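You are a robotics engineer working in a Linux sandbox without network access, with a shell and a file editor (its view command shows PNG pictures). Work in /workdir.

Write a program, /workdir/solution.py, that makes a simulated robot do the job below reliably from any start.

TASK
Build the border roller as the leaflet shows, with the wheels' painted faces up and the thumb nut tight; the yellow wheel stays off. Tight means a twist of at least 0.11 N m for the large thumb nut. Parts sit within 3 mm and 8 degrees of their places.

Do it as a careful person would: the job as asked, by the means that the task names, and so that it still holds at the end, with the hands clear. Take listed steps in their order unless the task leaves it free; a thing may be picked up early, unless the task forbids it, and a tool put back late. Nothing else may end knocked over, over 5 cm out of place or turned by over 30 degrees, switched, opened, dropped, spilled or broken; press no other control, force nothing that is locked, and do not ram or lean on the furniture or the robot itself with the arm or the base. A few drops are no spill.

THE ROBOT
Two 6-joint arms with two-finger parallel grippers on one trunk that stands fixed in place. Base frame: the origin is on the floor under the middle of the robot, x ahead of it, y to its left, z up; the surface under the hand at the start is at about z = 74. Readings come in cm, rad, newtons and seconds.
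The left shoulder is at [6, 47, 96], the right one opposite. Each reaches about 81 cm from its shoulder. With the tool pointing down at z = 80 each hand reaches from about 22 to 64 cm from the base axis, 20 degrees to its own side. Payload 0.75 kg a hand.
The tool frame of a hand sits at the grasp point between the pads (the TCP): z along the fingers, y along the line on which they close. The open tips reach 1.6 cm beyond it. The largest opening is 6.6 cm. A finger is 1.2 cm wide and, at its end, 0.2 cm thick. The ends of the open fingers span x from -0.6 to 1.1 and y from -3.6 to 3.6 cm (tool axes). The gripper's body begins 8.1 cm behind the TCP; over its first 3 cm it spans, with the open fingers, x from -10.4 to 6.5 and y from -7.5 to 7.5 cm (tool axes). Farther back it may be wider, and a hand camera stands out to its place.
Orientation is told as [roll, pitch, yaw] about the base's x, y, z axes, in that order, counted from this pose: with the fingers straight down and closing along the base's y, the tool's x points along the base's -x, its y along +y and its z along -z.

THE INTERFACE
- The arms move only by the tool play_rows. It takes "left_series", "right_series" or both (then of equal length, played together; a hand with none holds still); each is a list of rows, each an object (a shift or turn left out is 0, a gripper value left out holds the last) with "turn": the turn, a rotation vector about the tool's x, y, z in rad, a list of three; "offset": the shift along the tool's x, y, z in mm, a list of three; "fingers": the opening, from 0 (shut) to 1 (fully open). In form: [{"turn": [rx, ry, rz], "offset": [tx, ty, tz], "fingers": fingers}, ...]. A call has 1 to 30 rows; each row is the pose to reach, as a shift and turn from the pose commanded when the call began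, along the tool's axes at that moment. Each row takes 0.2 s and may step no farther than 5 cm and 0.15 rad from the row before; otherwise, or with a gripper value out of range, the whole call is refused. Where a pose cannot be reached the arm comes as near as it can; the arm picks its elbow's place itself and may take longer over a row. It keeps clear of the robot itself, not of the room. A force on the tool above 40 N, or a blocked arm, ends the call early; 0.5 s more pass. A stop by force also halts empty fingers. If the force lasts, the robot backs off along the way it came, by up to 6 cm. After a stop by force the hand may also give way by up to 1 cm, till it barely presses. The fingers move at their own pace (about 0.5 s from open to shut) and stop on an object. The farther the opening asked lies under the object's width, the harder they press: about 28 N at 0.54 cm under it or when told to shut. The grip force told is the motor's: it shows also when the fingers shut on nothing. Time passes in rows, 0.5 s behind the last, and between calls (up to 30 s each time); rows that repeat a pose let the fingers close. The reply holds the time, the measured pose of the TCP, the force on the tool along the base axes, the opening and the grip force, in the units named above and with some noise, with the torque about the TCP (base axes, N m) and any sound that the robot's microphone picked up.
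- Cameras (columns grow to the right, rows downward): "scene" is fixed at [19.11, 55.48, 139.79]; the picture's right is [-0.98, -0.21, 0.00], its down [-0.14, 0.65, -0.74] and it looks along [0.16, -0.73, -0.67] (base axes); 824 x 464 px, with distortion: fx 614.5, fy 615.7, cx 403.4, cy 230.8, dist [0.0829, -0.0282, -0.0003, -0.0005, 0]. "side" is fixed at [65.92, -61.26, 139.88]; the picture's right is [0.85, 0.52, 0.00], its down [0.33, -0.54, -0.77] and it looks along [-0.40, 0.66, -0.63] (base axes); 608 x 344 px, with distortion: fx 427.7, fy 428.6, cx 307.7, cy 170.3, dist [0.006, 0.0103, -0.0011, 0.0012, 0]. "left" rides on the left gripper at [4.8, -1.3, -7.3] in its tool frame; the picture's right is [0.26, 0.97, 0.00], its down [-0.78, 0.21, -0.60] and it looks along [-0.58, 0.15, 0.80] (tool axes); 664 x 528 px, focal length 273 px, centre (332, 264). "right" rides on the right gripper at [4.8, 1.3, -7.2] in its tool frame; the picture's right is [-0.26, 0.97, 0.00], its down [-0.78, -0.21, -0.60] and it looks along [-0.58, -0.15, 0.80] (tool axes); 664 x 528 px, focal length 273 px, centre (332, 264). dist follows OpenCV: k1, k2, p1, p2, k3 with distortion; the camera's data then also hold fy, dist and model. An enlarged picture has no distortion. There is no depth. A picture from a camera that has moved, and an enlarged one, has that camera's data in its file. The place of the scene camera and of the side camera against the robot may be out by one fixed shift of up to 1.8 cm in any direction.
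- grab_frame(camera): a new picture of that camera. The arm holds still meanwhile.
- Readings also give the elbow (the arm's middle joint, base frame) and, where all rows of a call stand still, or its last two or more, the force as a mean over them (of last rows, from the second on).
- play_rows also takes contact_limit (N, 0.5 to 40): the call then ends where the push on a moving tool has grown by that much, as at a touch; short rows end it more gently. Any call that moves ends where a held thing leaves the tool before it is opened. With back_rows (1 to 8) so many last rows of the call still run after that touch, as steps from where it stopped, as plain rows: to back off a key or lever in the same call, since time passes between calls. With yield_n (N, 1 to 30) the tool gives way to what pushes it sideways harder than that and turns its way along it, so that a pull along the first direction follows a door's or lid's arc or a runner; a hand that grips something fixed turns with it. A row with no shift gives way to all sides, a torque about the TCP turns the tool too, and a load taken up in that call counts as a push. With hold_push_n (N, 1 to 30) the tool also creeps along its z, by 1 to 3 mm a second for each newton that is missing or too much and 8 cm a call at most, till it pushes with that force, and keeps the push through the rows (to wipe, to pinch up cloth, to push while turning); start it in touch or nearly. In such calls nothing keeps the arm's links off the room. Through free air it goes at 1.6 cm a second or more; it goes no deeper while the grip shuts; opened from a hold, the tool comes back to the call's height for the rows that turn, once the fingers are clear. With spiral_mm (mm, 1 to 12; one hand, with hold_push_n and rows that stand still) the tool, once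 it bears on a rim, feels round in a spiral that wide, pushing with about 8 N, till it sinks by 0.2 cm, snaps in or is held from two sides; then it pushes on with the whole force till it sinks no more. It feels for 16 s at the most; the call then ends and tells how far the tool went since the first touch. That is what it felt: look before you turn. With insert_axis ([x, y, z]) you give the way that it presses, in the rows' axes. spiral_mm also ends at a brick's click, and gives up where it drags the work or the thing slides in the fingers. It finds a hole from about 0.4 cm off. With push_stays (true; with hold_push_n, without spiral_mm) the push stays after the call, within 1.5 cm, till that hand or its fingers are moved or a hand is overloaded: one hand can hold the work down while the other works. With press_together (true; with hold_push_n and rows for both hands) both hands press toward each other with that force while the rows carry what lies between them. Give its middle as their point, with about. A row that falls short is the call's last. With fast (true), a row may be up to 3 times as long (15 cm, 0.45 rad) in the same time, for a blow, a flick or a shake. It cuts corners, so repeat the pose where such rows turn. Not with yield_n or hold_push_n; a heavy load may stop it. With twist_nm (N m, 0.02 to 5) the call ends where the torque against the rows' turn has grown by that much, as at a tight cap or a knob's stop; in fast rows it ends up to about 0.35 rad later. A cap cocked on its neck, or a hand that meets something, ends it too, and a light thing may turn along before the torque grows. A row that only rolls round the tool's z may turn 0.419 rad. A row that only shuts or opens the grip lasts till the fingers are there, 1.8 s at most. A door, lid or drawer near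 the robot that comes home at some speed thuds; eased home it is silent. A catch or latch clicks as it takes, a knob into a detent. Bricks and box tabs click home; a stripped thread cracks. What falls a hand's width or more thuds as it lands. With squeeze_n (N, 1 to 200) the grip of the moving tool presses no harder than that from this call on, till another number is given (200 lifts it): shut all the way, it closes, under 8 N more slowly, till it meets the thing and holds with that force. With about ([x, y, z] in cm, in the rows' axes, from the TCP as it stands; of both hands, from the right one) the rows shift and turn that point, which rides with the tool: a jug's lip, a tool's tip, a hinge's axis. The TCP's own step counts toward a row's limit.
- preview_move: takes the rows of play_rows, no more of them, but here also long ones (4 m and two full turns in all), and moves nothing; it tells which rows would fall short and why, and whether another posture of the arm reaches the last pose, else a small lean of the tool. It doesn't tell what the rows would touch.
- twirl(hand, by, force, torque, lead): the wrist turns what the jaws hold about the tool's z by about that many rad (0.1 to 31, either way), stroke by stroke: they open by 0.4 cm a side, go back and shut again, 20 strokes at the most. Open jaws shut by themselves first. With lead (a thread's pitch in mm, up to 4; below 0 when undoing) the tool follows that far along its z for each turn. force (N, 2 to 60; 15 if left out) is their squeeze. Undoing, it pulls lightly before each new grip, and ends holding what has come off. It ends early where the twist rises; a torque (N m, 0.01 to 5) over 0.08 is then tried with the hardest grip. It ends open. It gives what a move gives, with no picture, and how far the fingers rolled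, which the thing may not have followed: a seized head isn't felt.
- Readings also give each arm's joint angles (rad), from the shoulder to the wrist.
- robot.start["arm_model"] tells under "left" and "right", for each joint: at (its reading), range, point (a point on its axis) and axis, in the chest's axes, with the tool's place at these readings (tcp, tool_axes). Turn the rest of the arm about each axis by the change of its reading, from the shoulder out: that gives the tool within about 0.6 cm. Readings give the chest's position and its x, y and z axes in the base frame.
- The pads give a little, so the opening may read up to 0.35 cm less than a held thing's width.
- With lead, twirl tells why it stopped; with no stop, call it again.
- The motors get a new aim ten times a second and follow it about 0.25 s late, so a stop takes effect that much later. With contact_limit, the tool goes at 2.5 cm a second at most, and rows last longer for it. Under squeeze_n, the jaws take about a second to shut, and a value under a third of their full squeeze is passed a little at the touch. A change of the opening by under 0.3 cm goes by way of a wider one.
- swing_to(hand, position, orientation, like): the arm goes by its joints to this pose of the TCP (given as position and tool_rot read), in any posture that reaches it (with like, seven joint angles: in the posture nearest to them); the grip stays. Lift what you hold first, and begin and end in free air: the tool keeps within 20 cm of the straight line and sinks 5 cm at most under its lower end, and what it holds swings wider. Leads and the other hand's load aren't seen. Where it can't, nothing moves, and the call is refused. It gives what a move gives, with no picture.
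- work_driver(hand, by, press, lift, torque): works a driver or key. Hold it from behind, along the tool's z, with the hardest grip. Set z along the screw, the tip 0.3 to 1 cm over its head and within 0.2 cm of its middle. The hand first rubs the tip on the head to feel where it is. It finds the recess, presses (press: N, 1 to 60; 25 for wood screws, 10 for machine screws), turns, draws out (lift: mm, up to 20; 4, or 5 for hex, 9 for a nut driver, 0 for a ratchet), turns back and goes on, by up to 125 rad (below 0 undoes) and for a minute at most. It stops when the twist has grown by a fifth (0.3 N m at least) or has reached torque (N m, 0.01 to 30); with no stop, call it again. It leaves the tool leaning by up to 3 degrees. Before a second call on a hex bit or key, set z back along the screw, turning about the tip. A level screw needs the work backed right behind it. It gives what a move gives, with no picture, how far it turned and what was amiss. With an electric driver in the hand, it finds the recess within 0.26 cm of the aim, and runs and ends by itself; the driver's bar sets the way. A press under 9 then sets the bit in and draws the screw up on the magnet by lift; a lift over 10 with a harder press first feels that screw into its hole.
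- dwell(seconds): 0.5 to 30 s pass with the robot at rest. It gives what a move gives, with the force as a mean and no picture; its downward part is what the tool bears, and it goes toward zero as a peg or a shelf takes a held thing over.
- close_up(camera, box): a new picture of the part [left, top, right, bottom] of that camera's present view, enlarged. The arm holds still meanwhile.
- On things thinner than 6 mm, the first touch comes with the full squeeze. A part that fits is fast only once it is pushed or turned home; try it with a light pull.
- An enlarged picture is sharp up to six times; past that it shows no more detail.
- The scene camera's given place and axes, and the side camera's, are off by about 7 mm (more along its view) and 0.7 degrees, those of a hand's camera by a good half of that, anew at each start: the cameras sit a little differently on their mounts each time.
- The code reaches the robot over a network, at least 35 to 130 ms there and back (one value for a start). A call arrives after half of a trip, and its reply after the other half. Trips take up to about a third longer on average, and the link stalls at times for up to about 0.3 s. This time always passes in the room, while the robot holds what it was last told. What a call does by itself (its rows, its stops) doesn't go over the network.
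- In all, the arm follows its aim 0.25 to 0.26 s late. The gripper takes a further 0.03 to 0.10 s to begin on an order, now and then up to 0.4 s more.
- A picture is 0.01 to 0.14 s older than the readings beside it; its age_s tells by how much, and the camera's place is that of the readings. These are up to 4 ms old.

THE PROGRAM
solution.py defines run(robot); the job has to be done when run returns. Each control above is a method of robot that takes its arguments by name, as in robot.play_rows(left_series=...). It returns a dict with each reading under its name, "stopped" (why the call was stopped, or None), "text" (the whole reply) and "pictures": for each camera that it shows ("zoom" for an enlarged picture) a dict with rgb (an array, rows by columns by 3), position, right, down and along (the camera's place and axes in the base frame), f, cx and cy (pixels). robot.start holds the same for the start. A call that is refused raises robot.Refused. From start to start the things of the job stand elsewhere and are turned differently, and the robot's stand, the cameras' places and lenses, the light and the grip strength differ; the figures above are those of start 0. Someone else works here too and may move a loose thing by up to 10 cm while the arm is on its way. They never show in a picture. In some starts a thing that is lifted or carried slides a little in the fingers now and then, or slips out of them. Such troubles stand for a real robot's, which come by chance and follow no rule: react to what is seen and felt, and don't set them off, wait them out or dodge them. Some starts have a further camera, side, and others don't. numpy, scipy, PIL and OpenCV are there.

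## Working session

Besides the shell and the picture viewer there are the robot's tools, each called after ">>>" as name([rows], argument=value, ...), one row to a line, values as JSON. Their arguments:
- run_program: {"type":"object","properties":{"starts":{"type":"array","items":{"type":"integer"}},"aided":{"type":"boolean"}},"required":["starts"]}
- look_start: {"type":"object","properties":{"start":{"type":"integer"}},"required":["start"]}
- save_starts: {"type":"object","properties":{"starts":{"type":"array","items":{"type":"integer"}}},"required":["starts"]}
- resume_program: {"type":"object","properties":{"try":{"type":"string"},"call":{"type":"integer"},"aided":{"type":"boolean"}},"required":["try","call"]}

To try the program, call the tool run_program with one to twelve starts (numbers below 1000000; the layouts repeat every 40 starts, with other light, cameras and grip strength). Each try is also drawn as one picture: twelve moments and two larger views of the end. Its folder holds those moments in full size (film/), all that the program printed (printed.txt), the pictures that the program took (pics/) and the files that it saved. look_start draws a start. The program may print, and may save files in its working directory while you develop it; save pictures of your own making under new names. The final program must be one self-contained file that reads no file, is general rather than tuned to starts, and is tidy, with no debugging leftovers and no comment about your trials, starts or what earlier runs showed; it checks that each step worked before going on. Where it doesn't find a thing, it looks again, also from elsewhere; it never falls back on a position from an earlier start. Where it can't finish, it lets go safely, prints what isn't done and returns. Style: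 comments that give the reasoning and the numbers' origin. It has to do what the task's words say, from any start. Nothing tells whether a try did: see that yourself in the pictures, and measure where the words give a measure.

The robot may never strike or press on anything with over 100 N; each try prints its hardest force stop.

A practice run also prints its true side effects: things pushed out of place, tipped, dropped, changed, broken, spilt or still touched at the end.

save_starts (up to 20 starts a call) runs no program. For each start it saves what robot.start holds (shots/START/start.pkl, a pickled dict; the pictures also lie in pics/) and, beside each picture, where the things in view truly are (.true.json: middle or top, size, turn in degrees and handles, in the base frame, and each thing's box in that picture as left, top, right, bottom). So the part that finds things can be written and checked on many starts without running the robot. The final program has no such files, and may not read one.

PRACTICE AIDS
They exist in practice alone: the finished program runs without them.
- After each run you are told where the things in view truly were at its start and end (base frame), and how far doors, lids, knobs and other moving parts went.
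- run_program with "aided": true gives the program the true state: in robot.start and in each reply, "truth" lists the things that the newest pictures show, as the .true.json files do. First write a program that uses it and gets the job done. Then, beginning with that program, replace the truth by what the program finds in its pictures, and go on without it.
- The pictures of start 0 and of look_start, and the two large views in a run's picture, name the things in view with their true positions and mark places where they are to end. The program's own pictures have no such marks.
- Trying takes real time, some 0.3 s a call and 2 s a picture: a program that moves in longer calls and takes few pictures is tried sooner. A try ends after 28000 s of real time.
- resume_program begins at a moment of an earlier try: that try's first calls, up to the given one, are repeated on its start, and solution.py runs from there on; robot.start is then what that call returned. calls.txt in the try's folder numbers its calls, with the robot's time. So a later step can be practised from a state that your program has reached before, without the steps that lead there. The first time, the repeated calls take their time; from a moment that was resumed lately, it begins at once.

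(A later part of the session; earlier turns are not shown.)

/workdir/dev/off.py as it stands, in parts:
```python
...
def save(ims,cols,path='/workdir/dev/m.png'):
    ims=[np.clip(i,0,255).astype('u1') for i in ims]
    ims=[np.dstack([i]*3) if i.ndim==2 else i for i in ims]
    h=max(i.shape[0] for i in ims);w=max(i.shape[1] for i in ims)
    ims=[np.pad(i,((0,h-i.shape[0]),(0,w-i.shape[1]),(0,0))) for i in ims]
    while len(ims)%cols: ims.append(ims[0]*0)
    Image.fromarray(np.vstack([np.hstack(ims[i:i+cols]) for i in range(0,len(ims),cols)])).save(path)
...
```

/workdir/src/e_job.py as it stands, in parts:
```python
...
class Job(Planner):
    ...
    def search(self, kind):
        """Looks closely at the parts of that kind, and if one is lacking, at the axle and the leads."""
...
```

```bash
cd /workdir; sed -n 420,900p solution.py
```

```text
        side /= np.linalg.norm(side)
        frame = np.array([np.cross(side, axis), side, axis])
        # Rising along the line of sight leaves the thing's place in the picture alone.
        shifts = np.array([frame[0], side, toward / (toward @ axis)])
        ring = heading(np.linspace(0, 2 * np.pi, 40, endpoint=False))
        arcs = [(r, depth, ring[(ring[:, 0] >= lo) & (ring[:, 0] <= hi)]) for r, depth, (lo, hi) in shape.rims]
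        points = np.vstack([r * arc - depth * UP for r, depth, arc in arcs])
        tangents = np.vstack([np.cross(UP, arc) for _, _, arc in arcs]) @ frame
        run = self.project(centre + points @ frame + 0.01 * tangents) - self.project(centre + points @ frame)
        angle = 2 * np.arctan2(run[:, 0], -run[:, 1])
        normals = np.stack([np.cos(angle), np.sin(angle)], -1)

        bounds = self.project(centre + (1.5 * reach + 1.3 * shape.radius + rise) * ring @ frame)
        corner = np.clip(bounds.min(0) - 8, 0, None).astype(int)
        end = np.clip(bounds.max(0) + 8, 0, 1e4).astype(int)
        crop = self.rgb[corner[1]:end[1], corner[0]:end[0]]
        if min(crop.shape[:2]) < 10:
            return centre, axis, 0.0
        scale = self.f / np.linalg.norm(toward)

        def match(poses, field):
            turned = (points + np.cross(poses[:, None, 3:], points)) @ frame
            edges = self.sample(centre + poses[:, None, :3] @ shifts + turned, field, corner)
            return (edges * normals).sum(2).mean(1)

        # Cross-entropy search: draw poses, keep the best, draw again from their spread.
        random = np.random.default_rng(0)
        limit = np.array([reach, reach, rise, tilt, tilt, 0])
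        size = max(rim[0] for rim in shape.rims)
        coarse = max(0.03 * size + 0.012 * reach, 0.8 / scale)
        fine = max(0.012, 0 if rise else 0.02 * size, 0.8 / scale)    # the distance may be 2 % out
        field = edge_field(crop, coarse * scale)
        draws = int(min(8000, (300 + 4 * (reach / coarse) ** 2) * (1 + 8 * rise)))
        poses = random.uniform(-1, 1, (draws, 6)) * limit * [1, 1, 0.8, 0.3, 0.3, 0]
        poses = poses[np.argsort(-match(poses, field))[:1]]
        spread = np.diag(np.minimum(limit, [1.5 * coarse, 1.5 * coarse, 0.2, 0.08, 0.08, 0]) ** 2)
        for step in range(16 if rise else 8):
            if step == 5:
                field = edge_field(crop, fine * scale)
            poses = np.clip(random.multivariate_normal(poses.mean(0), spread, 300 if rise else 100), -limit, limit)
            scores = match(poses, field)
            poses = poses[np.argsort(-scores)[:len(poses) // 10]]
            spread = 0.2 * spread + 1.6 * np.cov(poses.T)
        best = poses.mean(0)
        return centre + best[:3] @ shifts, rot(best[3:] @ frame) @ axis, float(scores.max())

    def fit_level(self, shape, centre, reach):
        """The centre and match of a level face within 0.6 cm of that height. A thing's outline
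        passes for the rim of a nearer one, so three ranges of height compete."""
        toward = (self.c - centre) / (self.c - centre)[2]
        fits = [self.fit(shape, centre + lift * toward, reach, 0.25) for lift in (-0.35, 0, 0.35)]
        return max(fits, key=lambda fit: fit[2])[::2]


# ---------------------------------------------------------------- finding the things

# The table is searched on this grid, which spans what the two arms reach.
CELL = 0.2
GRID = np.stack(np.meshgrid(np.arange(12, 72, CELL), np.arange(-42, 42, CELL), [TABLE], indexing="ij"), -1)[:, :, 0]

# The handle's half width along its length, from the axle.
HANDLE_LENGTH = 17.8
HANDLE_OUTLINE = [(2.2, 0.95), (4.5, 0.95), (11, 1.45), (16.4, 1.35), (17.4, 1.0), (HANDLE_LENGTH, 0)]

Sighting = namedtuple("Sighting", "thing view pixel")


class Thing:
    """A thing on the table. p is the middle of its top, for the handle the axle's tip. `way` is
    the heading along the handle, or that of the proper top face of a part on its edge. A part
    that has slipped from the fingers may lie "flipped", "on edge" or "askew"."""

    def __init__(self, kind, p, way=0.0, lie="upright"):
        self.kind, self.way, self.lie = kind, way, lie
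        self.shape = FLIPPED[kind] if lie == "flipped" else SHAPES[kind]
        if lie == "on edge":
            self.shape = Shape(self.shape.radius, 2 * self.shape.radius, [], self.shape.radius - 0.8, 0.45)
        elif lie == "askew":
            self.shape = self.shape._replace(rims=[])
        self.p = at(p, self.shape.height)

    @property
    def end(self):
        """The other end of its middle line, which for a round part is a point."""
        return self.p + (HANDLE_LENGTH - GRIP.radius if self.kind == "handle" else 1e-6) * heading(self.way)


def band(image, inner, outer):
    """The mean of a grid image over a ring round each cell."""
    steps = np.arange(-int(outer / CELL), int(outer / CELL) + 1) * CELL
    distance = np.hypot(*np.meshgrid(steps, steps))
    kernel = ((distance >= inner) & (distance <= outer)).astype(np.float32)
    return cv2.filter2D(image.astype(np.float32), -1, kernel / kernel.sum())


def peaks(score, least):
    """The grid points of a score's peaks, the best first."""
    cells = np.argwhere((score == ndimage.maximum_filter(score, 11)) & (score > least))
    found = []
    for cell in sorted(map(tuple, cells), key=lambda cell: -score[cell]):
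        if all(flat_distance(GRID[cell], other) > 2 for other in found):
            found.append(GRID[cell])
    return found


def learn_camera(arm, views):
    """The mat fills most of the table, so its colour is the median of what is not dark.
    What is dark from every pose is the arm's own fingers."""
    colours = np.vstack([view.sample(GRID[100:215:3, 125:295:3], view.raw).reshape(-1, 3) for view in views])
    light = colours.mean(1)
    arm.mat_colour = np.median(colours[light > 0.5 * np.percentile(light, 80)], axis=0)
    lightest = np.max([view.raw.mean(2) for view in views], axis=0) / arm.mat_colour.mean()
    arm.clear = cv2.erode((lightest > 0.55).astype(np.float32), np.ones((9, 9)))


def find_wheels(views, kinds):
    """Sightings of the wheels. An uncalibrated arm sees a thing up to 6 cm off its place,
    but there is one wheel of each colour, so the colour tells which sightings go together."""
    seen = {kind: [] for kind in kinds}
    for view in views:
        top = view.sample(GRID + WHEEL.height * UP)
        for kind in kinds:
            painted = hue_distance(top, PAINTS[kind]) < 0.4
            for point in peaks(band(painted, 1.3, 2.1) - band(painted, 0, 0.9), 0.6)[:3]:
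                centre, _, match = view.fit(WHEEL, point + WHEEL.height * UP, 0.4)
                if match > 0.5 and view.kind_at(WHEEL, centre) == kind:
                    seen[kind].append((view, centre))
    sightings = []
    for kind, found in seen.items():
        groups = [[(view, b) for view, b in found if flat_distance(a, b) < 7] for _, a in found]
        group = max(groups, key=len, default=[])
        if group:
            wheel = Thing(kind, np.median([centre for _, centre in group], axis=0))
            sightings += [Sighting(wheel, view, view.project(centre)) for view, centre in group]
    return sightings


def calibrate(arms, sightings):
    """Finds each arm's errors and the things' places together, so that the sightings of a
    thing from all poses of both arms agree. Returns the sightings that do."""
    things = list(dict.fromkeys(s.thing for s in sightings))
    # What the task tells of the errors: 2 to 6 degrees in all, and a camera some
    # millimetres and under a degree off its mount. The places are hardly held at all.
    spread = np.r_[np.radians([2, 1.5, 1.5, 3, 2, 3]), [0.5] * 3, np.radians([0.4] * 3)]
    spread = np.r_[spread, spread, [20] * 2 * len(things)]
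    expected = np.concatenate([np.zeros(24)] + [thing.p[:2] for thing in things])

    def misses(x):
        """In units of 0.3 pixels of the whole picture, the scatter of a fit."""
        errors = dict(zip(arms, x[:24].reshape(2, 12)))
        points = {thing: np.r_[xy, thing.p[2]] for thing, xy in zip(things, x[24:].reshape(-1, 2))}
        poses = {view: view.arm.camera_pose(view.q, errors[view.arm]) for view in {s.view for s in sightings}}
        return np.array([(s.view.project(points[s.thing], poses[s.view]) - s.pixel)
                         * s.view.arm.picture["f"] / s.view.f / 0.3 for s in sightings])

    def residuals(x, softness):
        miss = misses(x)
        miss /= (1 + (miss ** 2).sum(1, keepdims=True) / softness ** 2) ** 0.25
        return np.r_[miss.ravel(), (x - expected) / spread]

    x = np.r_[arms[0].errors, arms[1].errors, expected[24:]]
    for softness, cut in ((10, 30), (3, 6), (3, 6)):
        x = least_squares(residuals, x, args=(softness,), x_scale="jac", max_nfev=15).x
        sightings = [s for s, miss in zip(sightings, misses(x)) if np.linalg.norm(miss) < cut]
        if len(sightings) < 10:
            raise Trouble("the parts are not seen well enough to calibrate the arms")
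    for arm, errors in zip(arms, x[:24].reshape(2, 12)):
        arm.errors = errors
    for thing, xy in zip(things, x[24:].reshape(-1, 2)):
        thing.p = at(xy, thing.shape.height)
    return sightings


def plan_view(views):
    """The table from above: the median of all views at the height of the low parts. Tall
    things and prints on the slanting leaflet lie elsewhere in each view, and fade."""
    level = GRID + 0.7 * UP
    stack = np.array([view.sample(level) for view in views])
    shown = np.array([view.sample(level, view.arm.clear) > 0.99 for view in views])
    stack[~shown] = np.inf
    middle = (shown.sum(0) // 2)[None, :, :, None]
    return np.nan_to_num(np.take_along_axis(np.sort(stack, axis=0), middle, 0)[0], posinf=0)


def is_ground(colour):
    """Grey mat or the wooden table beside it."""
    return ((hue_distance(colour, GREY) < 0.17) | (hue_distance(colour, WOOD) < 0.17)) & (colour.mean(-1) > 0.45)


def showing(views, point, radius):
    """The views that have the ground round that point clear of the fingers, and not too aslant."""
    around = point + radius * heading(np.arange(6.0))[None]
    return [view for view in views if view.sample(around, view.arm.clear).min() > 0.99
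            and flat_distance(view.c, point) < 1.5 * (view.c[2] - TABLE)]


def ground_of(plan):
    """The plan view without what is smaller than about 3 cm."""
    return cv2.medianBlur(np.clip(150 * plan, 1, 255).astype(np.uint8), 25) / 150


def stands_out(kind, colour, ground, darkness=0.75):
    """Where a part may be: a spacer is darker than the ground, the nut yellower, a wheel painted."""
    share = colour / ground
    if kind == "spacer":
        return (share.mean(-1) < darkness) & (hue_distance(colour, BROWN) > 0.12)
    return share[..., 2] < 0.75 * share[..., 1] if kind == "nut" else hue_distance(colour, PAINTS[kind]) < 0.4


def find_small_parts(views, plan):
    """Sightings of spacers and nut: spots whose rims fit in most views that show them."""
    sightings = []
    for kind in ("spacer", "nut"):
        shape, spot = SHAPES[kind], stands_out(kind, plan, ground_of(plan))
        for point in peaks(band(spot, 0, shape.radius) - band(spot, 1.8, 2.4), 0.45)[:20]:
            near = showing(views, point, 1.5)
            fits = [(view, *view.fit(shape, at(point, shape.height), 0.8)) for view in near]
            fits = [(view, centre) for view, centre, _, match in fits
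                    if match > 0.55 and view.kind_at(shape, centre) == kind
                    and is_ground(view.colour(at(centre, 0.7), 2.0))]
            if fits and len(fits) >= len(near) / 2:
                thing = Thing(kind, np.median([centre for _, centre in fits], axis=0))
                sightings += [Sighting(thing, view, view.project(centre)) for view, centre in fits]
    return sightings


def find_leads(views, plan, kind):
    """Points where many views show a spot of the part's size and colour, whichever way it lies."""
    radius, level, ground = SHAPES[kind].radius, GRID + UP, ground_of(plan)
    shown = np.array([view.sample(level, view.arm.clear) > 0.99 for view in views])
    spots = np.array([stands_out(kind, view.sample(level), ground, 0.6) for view in views])
    votes = (spots & shown).sum(0) / np.maximum(shown.sum(0), 3)
    return peaks(band(votes, 0, radius + 0.3) - 2 * band(votes, radius + 1.2, radius + 2), 0.15 / radius)


def find_lying(view, kind, point):
    """The part, however it lies, in a view from straight above that point. None if it isn't there."""
    for lie in ("upright", "flipped") if kind in FLIPPED else ("upright",):
        part = Thing(kind, point, lie=lie)
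        part.p = view.locate(part, 2.0)
        if part.p is not None:
            return part

    # On its edge, it shows as a rectangle of its diameter by its thickness.
    shape = SHAPES[kind]
    steps = np.arange(-1, 1, 0.01) * (shape.radius + 2.5)
    plane = at(point, shape.radius) + np.stack(np.meshgrid(steps, steps, [0]), -1)[:, :, 0]
    patch = view.sample(plane)
    for darkness in (0.47, 0.53, 0.6):    # between a spacer's glint and its shadow
        spot = stands_out(kind, patch, np.median(patch, axis=(0, 1)), darkness)
        blobs, count = ndimage.label(ndimage.binary_closing(ndimage.binary_opening(spot, iterations=2), iterations=4))
        for number in range(1, count + 1):
            points = plane[blobs == number][:, :2].astype(np.float32)
            middle, sides, degrees = cv2.minAreaRect(points)
            if (abs(max(sides) / shape.radius - 2) < 0.3 and min(sides) > 0.6 * shape.height
                    and flat_distance(middle, point) < shape.radius + 0.7):
                way = np.radians(degrees + 90 * (sides[0] > sides[1]))
                # The nut's bulk lies towards its top. A wheel's top is not told from here.
                way += np.pi * (heading(way)[:2] @ (points.mean(0) - middle) < 0)
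                return Thing(kind, middle, way, "on edge" if min(sides) < shape.height + 0.5 else "askew")
    return None


def find_handle(views, plan):
    """The handle's outline, tried at all headings: brown inside, ground outside. The head
    counts by being anything but ground, since wheels may cover it."""
    brown = ((hue_distance(plan, BROWN) < 0.19) & (plan.mean(2) < 0.75)).astype(np.float32)
    ground = is_ground(plan) * (1 - brown)
    head = band(1 - ground, 1.2, 1.9)
    steps = np.arange(-100, 101) * CELL
    x, y = np.meshgrid(steps, steps, indexing="ij")
    scores = {}
    for way in np.radians(np.arange(-180, 180, 3)):
        along, across = x * np.cos(way) + y * np.sin(way), np.abs(y * np.cos(way) - x * np.sin(way))
        outside = np.where(along < HANDLE_LENGTH, across - np.interp(along, *zip(*HANDLE_OUTLINE)),
                           np.hypot(along - HANDLE_LENGTH, across))
        inner, outer = (along > 2.8) & (outside < 0), (along > 2.8) & (outside > 0.2) & (outside < 1.2)
        score = (cv2.filter2D(brown, -1, inner / inner.sum(), borderType=cv2.BORDER_CONSTANT)
                 * cv2.filter2D(ground, -1, outer / outer.sum(), borderType=cv2.BORDER_CONSTANT) * (1 + head) / 2)
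        cell = np.unravel_index(score.argmax(), score.shape)
        scores[Thing("handle", GRID[cell], way)] = score[cell]

    def support(handle):
        """The outline fits nearly as well end for end, but the head's rim does not."""
        top = at(handle.p, HEAD.height)
        matches = sorted(view.fit(HEAD, top, 1.5)[2] for view in showing(views, top, 2.5))
        return scores[handle] + np.mean(matches[-3:] or [0])

    best = max(scores, key=scores.get)
    turned = max((handle for handle in scores if np.cos(handle.way - best.way) < 0), key=scores.get)
    return max(best, turned, key=support) if scores[best] > 0.45 else None


# ---------------------------------------------------------------- room to move

ARM_LENGTH = 60.6       # shoulder to wrist, from the arm model
REACH = 59.3            # the elbow is never quite straight
EASY_REACH = 55.5       # beyond this the elbow grows hard to set finely
TRAVEL_HEIGHT = 13.5    # of the fingertips: over the axle (10.3) and the globe segments (10.9)
PLATFORM = 17.5, 10.5   # the front edge and the height of the robot's platform, as preview_move keeps them
YAWS = np.radians(np.arange(-180, 180, 15))
LEANS = np.radians([0, 10, 15, 20, 25, 30, 35, 40, -10, -20, -28])
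ATTITUDES = attitude(YAWS, LEANS[:, None])

# The underside of the gripper's body, from the task's figures, then the hand camera and the wrist.
BODY = np.array([(x, y, -8.1) for x in np.linspace(-10.4, 6.5, 8) for y in np.linspace(-7.5, 7.5, 7)
                 if x > -6 or abs(y) < 3]
                + [(x, y, -6.6) for x in (3.5, 6.3) for y in (-2.8, 0, 2.8)]
                + [(x, 0, -13) for x in (-10.4, 6.5)]
                + [(x, y, -19) for x, y in ((5, 0), (-5, 0), (0, 5), (0, -5))])
# The least and the wanted room, and the weight of its lack.
BODY_GAP, FINGER_GAP, PLATFORM_GAP = (0.3, 2.5, 2), (-0.2, 1.0, 10), (-1.0, 1.1, 30)
IMPOSSIBLE = 1000.0


def shortfall(gap, least, wanted, weight):
    """The cost of having less room than wanted."""
    return weight * np.maximum(wanted - gap, 0) ** 2 + IMPOSSIBLE * (gap < least)


def stack_gap(points, tip):
    """From points to the stack under the axle's tip. A touch would topple it, so it counts
    as 1 cm wider than its wheels."""
    offset = points - tip
    return np.maximum(np.hypot(offset[..., 0], offset[..., 1]) - WHEEL.radius - 1, offset[..., 2])


def platform_gap(points):
    """From points to the robot's platform. Below 4 cm its front recedes, as preview_move shows."""
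    x, height = points[..., 0], points[..., 2] - TABLE
    return np.maximum(x - PLATFORM[0] + 0.4 * np.maximum(4 - height, 0), height - PLATFORM[1])


def above(p, height):
    """The point that much above p. Next to the platform the first 3 cm slant out from under it."""
    return p + (min(1, height / 3) * max(0, PLATFORM[0] + 3.5 - p[0]), 0, height)


def placed(points, p, R):
    """Points of the tool, at its poses p and R."""
    return p[..., None, :] + points @ np.swapaxes(R, -1, -2)


def wrist_bend(wrist, R):
    """The least angle between forearm and tool as the wrist rises from there (counted from the
    shoulder). Upper arm and forearm are equally long. Straight or bent upwards, the wrist would whirl."""
    out = heading(np.arctan2(wrist[..., 1], wrist[..., 0]))
    forearm = (np.arctan2(wrist[..., 2], (wrist * out).sum(-1))
               + np.arcsin(np.minimum(1, np.linalg.norm(wrist, axis=-1) / ARM_LENGTH)))
    tool = np.arctan2((R[..., 2] * out).sum(-1), -R[..., 2, 2])
    return np.hypot(forearm - tool, np.cross(out, R[..., 2])[..., 2]) * (forearm > tool)


def finger_points(opening):
    """The outer edges of the fingers, which widen from their tips to the body. The slopes
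    are those at which preview_move lets them near the platform."""
    return np.array([(x, side * (opening / 2 + 0.3 + 0.4 * back), FINGER_TIP - back) for back in (0, 1.6, 3.5, 5.5, 7.5)
                     for x in (-0.6 - 0.36 * back, 1.1 + 0.26 * back) for side in (-1, 1)])


def jaw_opening(shape):
    """0.8 cm of air on each side of the thing, as far as the jaws go."""
    return min(OPENING, 2 * shape.radius + 1.6)


def grip_offset(shape, R):
    """From the middle of a thing's top face to the TCP that grips it with these tool axes.
    The tips' lowest corner stays clear of what the thing stands on. A round thing would be
    squeezed out at a pad's edge."""
    sine, cosine = np.abs(R[..., 2, 0]), -R[..., 2, 2]
    crossing = shape.tips + 0.6 * sine + shape.bite
    along = shape.bite / cosine - FINGER_TIP
    return (crossing - shape.height)[..., None] * UP + along[..., None] * R[..., 2] - PAD_MIDDLE * R[..., 0]


class Room:
    """What stands round the work, as far as the hands can meet it."""

    def __init__(self, plan, things):
        self.first_plan = plan
        self.failed = []    # arm, place and tool axes of the steps that went wrong
        x, y = GRID[:, 0, 0], GRID[0, :, 1]
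        places = np.vstack([(thing.p, thing.end) for thing in things])
        # The leaflet's white foot is not surely told from the mat, so it is taken to begin
        # right behind the farthest thing. The drying board is the wood to the right.
        self.leaflet = places[:, 0].max() + 4
        wood = (hue_distance(plan, BOARD) < 0.3).sum(0) * CELL > 15
        right_end = places[:, 1].min()
        self.board = min(right_end - 3, 1 + max(y[wood & (y < right_end)], default=right_end))
        mat = (hue_distance(plan, GREY) < 0.15) & (plan.mean(2) > 0.6)
        self.left = y[mat[(x > places[:, 0].min()) & (x < self.leaflet)].mean(0) > 0.6].max()
        self.near = max(PLATFORM[0], x[mat[:, (y > self.board) & (y < self.left)].mean(1) > 0.6].min())

    def widen(self, things):
        """Where a thing has since been pushed or has rolled, there is room."""
        for thing in things:
            self.leaflet = max(self.leaflet, thing.p[0] + thing.shape.radius + 1)
            self.board = min(self.board, thing.p[1] - thing.shape.radius - 1)

    def is_new(self, kind, point, things):
        """Whether a spot of that kind's colour is neither a known thing nor, off the mat, part
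        of what has stood there all along."""
        spots = stands_out(kind, self.first_plan, ground_of(self.first_plan))
        there = spots[np.linalg.norm(GRID - point, axis=-1) < SHAPES[kind].radius].mean() > 0.15
        return (self.clearance(point + UP, []) > -3 and (self.free(point, []) > 0 or not there)
                and all(line_distance(point, thing.p, thing.end) > thing.shape.radius + 0.5 for thing in things))

    def clearance(self, points, things):
        """How far points are from things and surroundings, the table aside. Leaflet and globe
        segments lean away by 36 and 13 degrees."""
        x, y, height = points[..., 0], points[..., 1], points[..., 2] - TABLE
        gaps = [(self.leaflet - x) * 0.81 + height * 0.59,
                np.maximum(y - self.board + 0.23 * height, height - 11.5),
                platform_gap(points)]
        for thing in things:
            away = line_distance(points, thing.p, thing.end)
            if thing.kind == "handle":
                gaps += [np.maximum(away - GRIP.radius, height - GRIP.height), stack_gap(points, thing.p)]
            else:
                gaps.append(np.maximum(away - thing.shape.radius, height - thing.shape.height))
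        return np.min(gaps, axis=0)

    def free(self, points, things):
        """How far points on the table are from the things and from the mat's edge."""
        x, y = points[..., 0], points[..., 1]
        gaps = [x - self.near, self.leaflet - x, y - self.board, self.left - y]
        for thing in things:
            radius = WHEEL.radius if thing.kind == "handle" else thing.shape.radius
            gaps.append(line_distance(points, thing.p, thing.end) - radius)
        return np.min(gaps, axis=0)

    def cost(self, arm, p, R, opening, things):
        """How awkward poses are: a stretched arm, a rolled or straight wrist, little room for
        the hand, or a failure there before. It includes rising from there to the travel height."""
        wrist = p - WRIST * R[..., 2] - arm.shoulder
        raised = wrist + (TABLE + TRAVEL_HEIGHT + FINGER_TIP - p[..., 2:]) * UP
        stretch = np.maximum(np.linalg.norm(wrist, axis=-1), np.linalg.norm(raised, axis=-1))
        roll = np.abs(arm.roll(p, R))
        body = placed(BODY, p, R)
        body_gap = np.minimum(self.clearance(body, things), body[..., 2] - TABLE + 0.5).min(-1)
        finger_gap = self.clearance(placed(finger_points(opening), p, R), things).min(-1)
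        # The robot keeps room for wide open jaws by its own readings, which are up to 1 cm out.
        kept_gap = platform_gap(placed(finger_points(OPENING + 3), p, R)).min(-1)
        # The trace of one set of axes in the other is over 2.9 where they differ by under 18 degrees.
        failures = sum((np.linalg.norm(p - failed_p, axis=-1) < 3) & ((R * failed_R).sum((-1, -2)) > 2.9)
                       for failed_arm, failed_p, failed_R in self.failed if failed_arm is arm)
        return (shortfall(REACH - stretch, 0, REACH - EASY_REACH, 1) + 0.3 * roll ** 2 + IMPOSSIBLE * (roll > 2.85)
                + shortfall(wrist_bend(wrist, R), 0, 0.3, 300) + shortfall(body_gap, *BODY_GAP)
                + shortfall(finger_gap, *FINGER_GAP) + shortfall(kept_gap, *PLATFORM_GAP) + 8 * failures)

    def grips(self, arm, shape, tops, things, R=ATTITUDES):
        """The cost of gripping a shape whose top is at `tops`, by lean and yaw."""
        if tops.ndim > 1:
            return np.array([self.grips(arm, shape, top, things, R) for top in tops])
        return self.cost(arm, tops + grip_offset(shape, R), R, jaw_opening(shape), things)


# ---------------------------------------------------------------- choosing what to do

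ORDER = ["spacer", "blue", "spacer", "green", "spacer", "red", "nut"]    # from the leaflet

HOLD_AT = 14.5          # how far from the axle the second hand holds the handle
HOLD_LEANS = np.radians([20, 28, 36, -20, -28])
ARMS_APART = 19.0       # the gripper's body spans 10.4 to one side and 7.5 to the others

# In the units of Room.cost: leaning the tool, and each extra carry.
LEAN_COST = (np.degrees(LEANS[:, None]) / 10) ** 2
CARRY_COST = 12.0

# The hand leans from -40 to about 58 degrees before it meets the table, so a part is turned over
# in two steps, by way of its edge. These are the leans before and after a step. To stand, the
# part needs a right angle; from its edge it settles flat if 25 degrees are left.
RIGHT_ANGLES = np.radians([(-39, 51), (-32, 58), (51, -39)])
LAYINGS = np.vstack([RIGHT_ANGLES, np.radians([(-24, 51), (-12, 53), (26, -39)])])

# A thing, the arm and the tool axes to pick it up and to put it on. Without a spot it goes on the axle.
Carry = namedtuple("Carry", "cost thing arm pick_R put_R spot tips", defaults=[None, False])


def stack_height(count):
    return HEAD.height + sum(SHAPES[kind].height for kind in ORDER[:count])
```

```bash
cd /workdir; cat > dev/lastsheet.py <<'E'
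import sys,glob,re
from PIL import Image, ImageDraw
run=sys.argv[1]; back=[int(x) for x in sys.argv[2].split(',')]
ds=sorted(glob.glob(f'runs/{run}_start*'))
S=240
cols=6
tiles=[]
for d in ds:
    ps=sorted(glob.glob(d+'/pics/*.png'),key=lambda p:int(re.search(r'/(\d+)_[a-z]+\.png',p).group(1)))
    for b in back:
        im=Image.open(ps[-b]).convert('RGB').resize((S,S))
        ImageDraw.Draw(im).text((3,3),d.split('start')[1]+' '+ps[-b].split('/')[-1],fill=(255,255,0))
        tiles.append(im)
rows=(len(tiles)+cols-1)//cols
sheet=Image.new('RGB',(cols*S,rows*S))
for i,t in enumerate(tiles): sheet.paste(t,((i%cols)*S,(i//cols)*S))
sheet.save('dev/lastsheet.png')
E
python3 dev/lastsheet.py 039 1,2
```

```text
(no output)
```

View /workdir/dev/lastsheet.png

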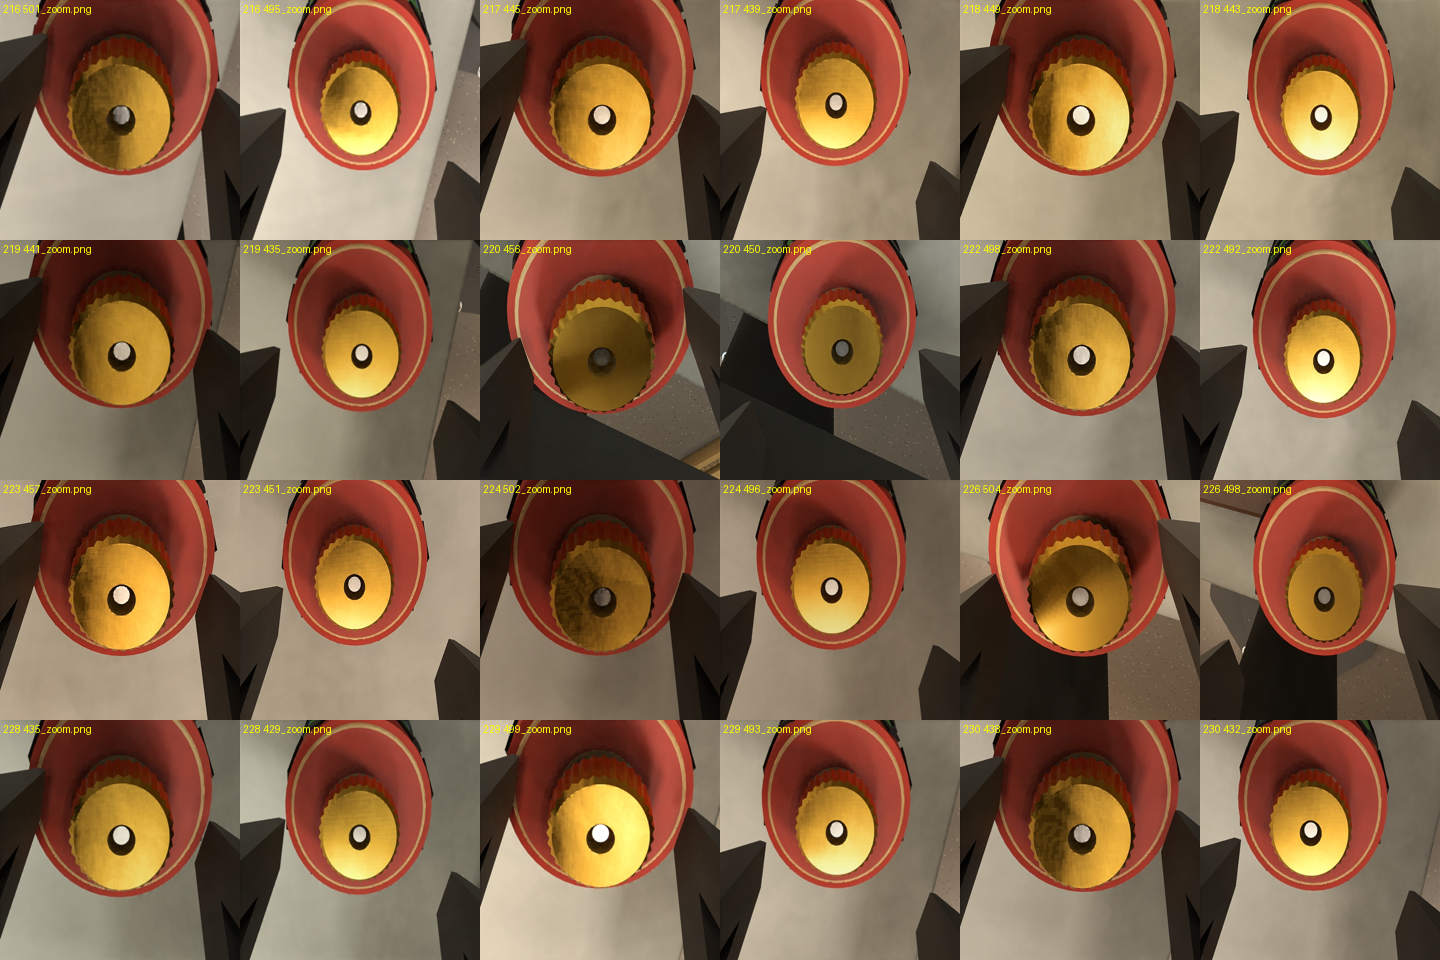

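```bash
cd /workdir; sed -n 900,1290p solution.py
```

```text
    return HEAD.height + sum(SHAPES[kind].height for kind in ORDER[:count])


def cheapest(costs):
    return np.unravel_index(np.argmin(costs), costs.shape)


def view_offset(arm):
    """Where the axle's tip lies in the tool's frame when the camera looks straight down on
    it: well clear of a wheel in the fingers, and 2.5 cm beyond their tips."""
    return np.array([4.3, -1.2 * arm.sign, FINGER_TIP + 2.5])


def hold_poses(tips, ways):
    """The poses in which a hand can hold the handle's far end, leaning away from the axle."""
    ways = np.asarray(ways)[..., None]
    R = attitude(ways + np.pi * (HOLD_LEANS > 0), HOLD_LEANS)
    return at(tips, GRIP.height)[..., None, :] + HOLD_AT * heading(ways) + grip_offset(GRIP, R), R


class Planner:
    """Knows where the things are, and weighs the ways of building."""

    def __init__(self, arms):
        self.arms = arms
        self.parts, self.handle, self.room = [], None, None    # parts: those lying on the table
        self.built = 0                                         # how much of ORDER is on the axle

    def others(self, *without):
        return [thing for thing in self.parts + [self.handle] if thing not in without]

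    def other_arm(self, arm):
        return self.arms[arm is self.arms[0]]

    def spots(self, radius, things):
        """Points 2 cm apart where a thing of that radius has room on the mat."""
        points = GRID[::10, ::10].reshape(-1, 3)
        return points[self.room.free(points, things) > radius]

    def look_costs(self, arm, tips):
        """Of looking straight down on the axle, by yaw."""
        R = ATTITUDES[0]
        return self.room.cost(arm, tips[..., None, :] - R @ view_offset(arm), R, 0, [])

    def reach_costs(self, arm, tips):
        """Of working on the axle's tip with the tool upright."""
        grips = self.room.grips(arm, NUT, tips, [], ATTITUDES[:1])[..., 0, :]
        return np.maximum(self.look_costs(arm, tips), grips).min(-1)

    def hold_costs(self, arm, tips, ways):
        """Of holding the handle, by lean, while the other arm works at the axle."""
        p, R = hold_poses(tips, ways)
        costs = self.room.cost(arm, p, R, jaw_opening(GRIP), [part for part in self.parts if part.kind not in ORDER])
        wrist, tips = p - WRIST * R[..., 2], tips[..., None, :]
        gaps = line_distance(tips, wrist, arm.shoulder), line_distance(wrist, tips, self.other_arm(arm).shoulder)
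        return costs + shortfall(np.minimum(*gaps), ARMS_APART, ARMS_APART + 4, 0.2)

    def screw_costs(self, tips, ways):
        """Of tightening the nut with the left and with the right arm."""
        return np.array([self.reach_costs(arm, tips) + self.hold_costs(self.other_arm(arm), tips, ways).min(-1)
                         for arm in self.arms])

    def crowding(self, part, tips):
        """The cost of picking the part when the axle stands at `tips`."""
        things = self.others(part, self.handle)
        costs = np.min([self.room.grips(arm, part.shape, part.p, things) for arm in self.arms], axis=0) + LEAN_COST
        best = np.unravel_index(np.argsort(costs, axis=None)[:80], costs.shape)
        R = ATTITUDES[best]
        p = part.p + grip_offset(part.shape, R)
        body, fingers = (stack_gap(placed(points, p, R), tips[:, None, None]).min(-1)
                         for points in (BODY, finger_points(jaw_opening(part.shape))))
        return (costs[best] + shortfall(body, *BODY_GAP) + shortfall(fingers, *FINGER_GAP)).min(-1)

    def route_costs(self, arm, part, tops):
        """Of picking the part at `tops`, and of putting it on the axle, each by lean and yaw.
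        The part has to stay level, so the lean is the same for both."""
        picks = self.room.grips(arm, part.shape, tops, self.others(part))
        seat = at(self.handle.p, stack_height(self.built + 1))
        puts = self.room.grips(arm, part.shape, seat, self.others(part, self.handle))
        return picks + LEAN_COST, np.maximum(puts, self.look_costs(arm, self.handle.p)) + LEAN_COST

    def direct(self, arm, part):
        picks, puts = self.route_costs(arm, part, part.p)
        costs = picks.min(1) + puts.min(1)
        lean = costs.argmin()
        pick, put = picks[lean].argmin(), puts[lean].argmin()
        return Carry(costs[lean], part, arm, ATTITUDES[lean, pick], ATTITUDES[lean, put])

    def landings(self, part, room):
        """The spots nearest the handle that leave that much room round the part."""
        spots = self.spots(part.shape.radius + room, self.others(part))
        return spots[np.argsort(np.linalg.norm(spots - self.handle.p, axis=1))[:120]]

    def releases(self, arm, part, spots, things, before, after):
        """A part that has been tipped from one lean to the other is let go with itself, or else
        the fingers, just off the table. Returns its middle by spot, and the cost by spot and yaw."""
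        flat, opening = SHAPES[part.kind], jaw_opening(part.shape)
        R, puts = attitude(0.0, before), attitude(YAWS, after)
        to_tcp = puts @ R.T @ (grip_offset(part.shape, R) + part.shape.height / 2 * UP)
        left = np.pi / 2 - abs(after - before)
        depth = flat.radius if part.lie == "flipped" else flat.radius * np.sin(left) + flat.height / 2 * np.cos(left)
        middles = at(spots, 0.1 + max(depth, -placed(finger_points(opening), to_tcp, puts)[..., 2].min()))
        return middles, 10 * left + self.room.cost(arm, middles[:, None] + to_tcp, puts, opening, things)

    def laying_costs(self, part, spots):
        """Of laying the part down if it stood on its edge at the spots, by the heading of its top face."""
        edge, things, costs = Thing(part.kind, part.p, lie="on edge"), self.others(part), []
        for arm in self.arms:
            for before, after in LAYINGS:
                R = attitude(YAWS + np.pi * (after < before), before)
                costs.append(self.room.grips(arm, edge.shape, at(spots, edge.shape.height), things, R)
                             + self.releases(arm, edge, spots, things, before, after)[1].min())
        return np.min(costs, axis=0)

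    def tippings(self, part):
        """Ways to tip a part about the line on which the jaws close: onto its edge, where it
        can be laid down from, or from its edge with the top face up."""
        things, spots, flipped = self.others(part), self.landings(part, 3), part.lie == "flipped"
        onward = self.laying_costs(part, spots) if flipped else np.zeros((1, len(YAWS)))
        onward = onward + 0.05 * np.linalg.norm(spots - self.handle.p, axis=1)[:, None]
        for arm in self.arms:
            for before, after in RIGHT_ANGLES if flipped else LAYINGS:
                back = after < before
                picks = attitude(YAWS if flipped else [part.way + np.pi * back], before)
                costs = self.room.grips(arm, part.shape, part.p, things, picks)
                middles, puts = self.releases(arm, part, spots, things, before, after)
                totals = costs.min() + puts + np.roll(onward, back * len(YAWS) // 2, axis=1)
                spot, yaw = cheapest(totals)
                yield Carry(totals.min(), part, arm, picks[costs.argmin()], attitude(YAWS[yaw], after),
                            middles[spot], tips=True)

    def relays(self, part):
        """For each arm, the best way to set the part down where it can be taken to the axle,
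        or else be turned over."""
        things, spots = self.others(part), at(self.landings(part, 1.5), part.shape.height)
        pick_Rs, aslant = attitude(part.way + YAWS, LEANS[:, None]), 0
        if part.lie == "upright":
            routes = [self.route_costs(arm, part, spots) for arm in self.arms]
            onward = np.min([(picks.min(-1) + puts.min(-1)).min(-1) for picks, puts in routes], axis=0)[:, None]
        elif part.lie == "on edge":    # it keeps its heading only if gripped squarely
            onward, aslant = self.laying_costs(part, spots), np.abs(np.sin(2 * YAWS)) > 0.1
        else:
            onward = 2 * self.laying_costs(part, spots).min(1, keepdims=True)    # there are two steps to come
        onward = onward + np.zeros_like(YAWS) + CARRY_COST + 0.05 * np.linalg.norm(spots - part.p, axis=1)[:, None]
        # The part's new heading is the yaw of the put less that of the pick against its old one.
        steps = np.arange(len(YAWS))
        onward = onward[:, (steps - steps[:, None] + len(YAWS) // 2) % len(YAWS)]
        for arm in self.arms:
            picks = self.room.grips(arm, part.shape, part.p, things, pick_Rs) + LEAN_COST + IMPOSSIBLE * aslant
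            puts = self.room.grips(arm, part.shape, spots, things)
            costs = onward[:, None] + picks[:, :, None] + puts[:, :, None]
            spot, lean, pick, put = cheapest(costs)
            yield Carry(costs.min(), part, arm, pick_Rs[lean, pick], ATTITUDES[lean, put], spots[spot])

    def overhead(self, point):
        """How a hand camera gets straight above the point, the fingertips at the travel height."""
        R = ATTITUDES[LEANS < 0]
        places = [at(point, TRAVEL_HEIGHT + 10) - R @ arm.mount_p for arm in self.arms]
        costs = np.array([self.room.cost(arm, p, R, OPENING, []) for arm, p in zip(self.arms, places)])
        side, lean, yaw = cheapest(costs)
        return costs.min(), self.arms[side], places[side][lean, yaw], R[lean, yaw]

    def next_carry(self):
        parts = [part for part in self.parts if part.kind == ORDER[self.built]]
        tumbled = [part for part in parts if part.lie != "upright"]
        if tumbled:
            parts = tumbled[:1]
            options = [] if parts[0].lie == "askew" else list(self.tippings(*parts))
        else:
            options = [self.direct(arm, part) for part in parts for arm in self.arms]
        if not any(option.cost < CARRY_COST for option in options):
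            options += [option for part in parts for option in self.relays(part)]
        return min(options, key=lambda option: option.cost)

    def handle_carry(self):
        """The handle is best built on where both arms reach the axle from above and one
        can hold its far end. Returns how to get it there, or None if it may stay."""
        handle, room, parts = self.handle, self.room, self.parts
        spots = self.spots(HEAD.radius + 1, parts)
        near = [np.linalg.norm(spots - at(arm.shoulder, 0), axis=1) for arm in self.arms]
        tips = np.vstack([handle.p, at(spots[np.argsort(np.max(near, axis=0))[:160]], AXLE.height)])
        steps = np.arange(-8, 9)                     # turns of up to 120 degrees, in steps of YAWS
        turns = steps * (YAWS[1] - YAWS[0])
        ways = handle.way + turns

        # About half of the parts need a relay for each arm that does not reach the axle.
        costs = self.screw_costs(tips[:, None], ways).min(0)
        for arm in self.arms:
            costs += (len(ORDER) - self.built) / 2 * np.minimum(self.reach_costs(arm, tips), CARRY_COST)[:, None]
        costs += sum(self.crowding(part, tips) for part in parts if part.kind in ORDER)[:, None]
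        costs += shortfall(tips[:, :1] - PLATFORM[0], 0, 8, 1)    # room for the open fingers at the lowest wheel
        stay = costs[0, steps == 0][0]

        def outlines(share):
            """The handle's middle line at that share of its way, by station and turn."""
            heads = at(handle.p + share * (tips - handle.p), HEAD.height)
            lengths = np.linspace(0, HANDLE_LENGTH - GRIP.radius, 9)[:, None]
            return heads[:, None, None] + lengths * heading(handle.way + share * turns)[:, None]

        costs += shortfall(room.free(outlines(1), parts).min(-1) - HEAD.radius, 0.5, 2, 3)
        for share in (0.25, 0.5, 0.75):
            costs += IMPOSSIBLE * (room.clearance(outlines(share), []).min(-1) < HEAD.radius)
        costs += CARRY_COST + 0.05 * np.linalg.norm(tips - handle.p, axis=1)[:, None] + turns ** 2

        # Its weight makes the handle pivot between the pads and trail its far end, unless
        # the jaws close along it, to within about 30 degrees.
        askew = 200 * np.maximum(np.abs(np.cos(YAWS - handle.way)) - 0.35, 0) ** 2
        options = []
        for arm in self.arms:
            picks = room.grips(arm, AXLE, handle.p, []) + LEAN_COST + askew
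            puts = room.grips(arm, AXLE, tips, [])
            total = costs[..., None, None] + picks + np.stack([np.roll(puts, -step, -1) for step in steps], 1)
            tip, turn, lean, yaw = cheapest(total)
            R = ATTITUDES[lean, yaw]
            options.append(Carry(total.min(), handle, arm, R, rot(turns[turn] * UP) @ R, tips[tip]))
        best = min(options, key=lambda option: option.cost)
        return best if best.cost < stay else None


# ---------------------------------------------------------------- the job

# Survey poses of the left hand (x, y, height above the table, yaw, lean), mirrored for the
# right. Together they see all that the arms reach, and they differ enough in every joint to
# tell the joint offsets apart.
SURVEY = [(32, 20, 30, 0.0, -0.35), (46, 22, 28, 0.0, -0.3), (42, 12, 21, 1.6, -0.15),
          (36, 3, 20, -0.3, 0.15), (28, 20, 20, -1.0, 0.0), (46, 12, 20, -2.0, -0.2),
          (44, 8, 19, -3.0, -0.35), (30, 22, 22, -2.8, -0.2)]
PARK = (27, 30, 32)
ATTEMPTS = 12

# The nut drops 0.45 cm over the tip before the thread begins, and runs down 0.6 cm more at
# 1 mm a turn. The wrist rolls 3.05 rad either way, so eight strokes do.
NUT_LEAD_IN = 0.45
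NUT_SEATED = stack_height(len(ORDER)) + 0.1    # its top; it bears on the axle's shoulder
NUT_GRIP = FINGER_TIP - 0.9                    # the TCP over its top: the tips stay 0.5 cm off the wheel
STROKE = 2.6
# The twist read includes about 0.05 N m of the wrist's friction and as much of noise, so
# TWIST_ENOUGH, read twice running, leaves a margin over the 0.11 N m asked. The turning goes
# on to TWIST_AIM unless the fingers slip on the knurl, and never past TWIST_MOST.
TWIST_ENOUGH, TWIST_AIM, TWIST_MOST = 0.22, 0.28, 0.38

Load = namedtuple("Load", "arm thing hold R")    # a thing in the hand, and how it was picked


def grip(arm, shape, **options):
    """Shuts the fingers, waiting again if they are late, and checks what they hold. The pads
    give by up to 0.35 cm. A thing whose rims were not seen may be caught any way round."""
    for _ in range(3):
        arm.jaws(0, **options)
        if arm.width < 2 * shape.radius + 0.1:
            break
    if not (2 * shape.radius - 0.6 if shape.rims else 0.4) < arm.width < 2 * shape.radius + 0.3:
        raise Setback("the fingers did not close on the part")


def draw_back(R):
    """A camera that leans by over 12 degrees would look past what is straight below it, so
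    for a look the hand draws back by this much for each cm of its height."""
    return min(0, R[2, 0] + 0.2) * heading(yaw_of(R))


class Job(Planner):
    def __init__(self, robot):
        super().__init__([Arm(robot, "left"), Arm(robot, "right")])
        self.robot = robot
        self.busy = list(self.arms)     # the arms that are not parked
        self.holder = None              # the arm that holds the handle
        self.load = None
        self.sightings = []
        self.leads = []                 # where the next part may be if it has tumbled
        self.surveys = 0
        self.tight = False

    # ---- getting about

    def rise(self, arm):
        if flat_distance(above(arm.p, 3), arm.p) > 0 and arm.p[2] < TABLE + 5:
            arm.move(above(arm.p, 3))
        lack = TABLE + TRAVEL_HEIGHT + FINGER_TIP - arm.p[2]
        if lack > 1:
            arm.move(arm.p + lack * UP)

    def park(self, arm):
        self.rise(arm)
        p = at((PARK[0], arm.sign * PARK[1]), PARK[2])
        arm.travel(p, attitude(arm.outward(p)))
        self.busy.remove(arm)

    def go_over(self, arm, p, R, opening=None):
        """Brings the hand over p at the travel height, or to p if that is higher."""
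        other = self.other_arm(arm)
        if other in self.busy and other is not self.holder:
            self.park(other)
        if arm not in self.busy:
            self.busy.append(arm)
        self.rise(arm)
        if not arm.anchored:
            arm.anchor()
        arm.travel(above(p, max(0, TABLE + TRAVEL_HEIGHT + FINGER_TIP - p[2])), R, opening)

    @contextmanager
    def trying(self, arm, p, R):
        """Notes the pose of a step that goes wrong, so that another is preferred next time."""
        try:
            yield
        except Setback:
            self.room.failed.append((arm, p, R))
            raise

    # ---- looking

    def survey(self):
        """Looks the table over with both hands, calibrates them and finds the things. The
        poses shift from one survey to the next."""
        views, shift = [], self.surveys % 3
        self.surveys += 1
        for arm in self.arms:
            for x, y, height, yaw, lean in SURVEY:
                p = at((x - 2 * shift, arm.sign * (y + 3 * shift)), height + 2 * shift)
                self.go_over(arm, p, attitude(arm.sign * (yaw + 0.2 * shift), lean), OPENING)
                views.append(arm.look())
            if arm.clear is None:
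                learn_camera(arm, views[-len(SURVEY):])
        loose = [kind for kind in PAINTS if kind not in ORDER[:self.built]]
        seen = []
        for find in (lambda: find_wheels(views, loose), lambda: find_small_parts(views, plan_view(views))):
            new = find()
            self.sightings = calibrate(self.arms, self.sightings + new)
            seen += [s for s in new if any(s is kept for kept in self.sightings)]
            for view in views:
                view.update()
        plan = plan_view(views)
        handle = find_handle(views, plan)
        self.leads = find_leads(views, plan, ORDER[self.built]) if self.built < len(ORDER) else []
        for view in views:
            view.raw = view.rgb = None    # later calibrations need only their poses
        if handle is None:
            raise Setback("the handle is not to be seen")
        self.handle = handle
        self.parts = [part for part in dict.fromkeys(s.thing for s in seen)
                      if flat_distance(part.p, handle.p) > HEAD.radius]
        self.room = self.room or Room(plan, self.others())
        self.room.widen(self.others())

    def missing(self):
        """The parts still to go on that were not found on the table."""
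        return list((Counter(ORDER[self.built:]) - Counter(part.kind for part in self.parts)).elements())

    def take_stock(self, wary=False):
        """Surveys, twice if a part does not show. After a mishap the next part may have got
        onto the axle or have tumbled, and the nut may have come off."""
        for _ in range(2):
            self.survey()
            if any(part.kind == "nut" for part in self.parts):
                self.built = min(self.built, ORDER.index("nut"))
            if wary and self.built < len(ORDER):
                self.search(ORDER[self.built])
            if not self.missing():
                break

    def search(self, kind):
        """Looks closely at the parts of that kind, and if one is lacking, at the axle and the leads."""
        for part in [part for part in self.parts if part.kind == kind]:
            self.parts.remove(part)
            self.examine(kind, part.p)
        if kind in self.missing():
            costs = np.array([self.look_costs(arm, self.handle.p) for arm in self.arms])
            side, yaw = cheapest(costs)
            if costs.min() < IMPOSSIBLE and self.next_is_on(self.arms[side], ATTITUDES[0, yaw]):
                self.built += 1
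                return
        leads = [p for p in self.leads if self.room.is_new(kind, p, self.others())]
        for point in leads[:6]:
            if kind in self.missing():
                self.examine(kind, point)

    def examine(self, kind, point):
        """Looks straight down on the point. Notes and returns the part that lies there, if any."""
        cost, arm, p, R = self.overhead(point)
        if cost >= IMPOSSIBLE:
            return None
        self.go_over(arm, p, R, OPENING)
        part = find_lying(arm.look(at(point, 1), SHAPES[kind].radius + 4), kind, point)
        if part and all(flat_distance(part.p, other.p) > 1 for other in self.parts):
            self.parts.append(part)
            self.room.widen([part])
            return part
        return None

    def find_part(self, arm, part, reach):
        """Looks whether the part is still within `reach` of its place, and notes where."""
```

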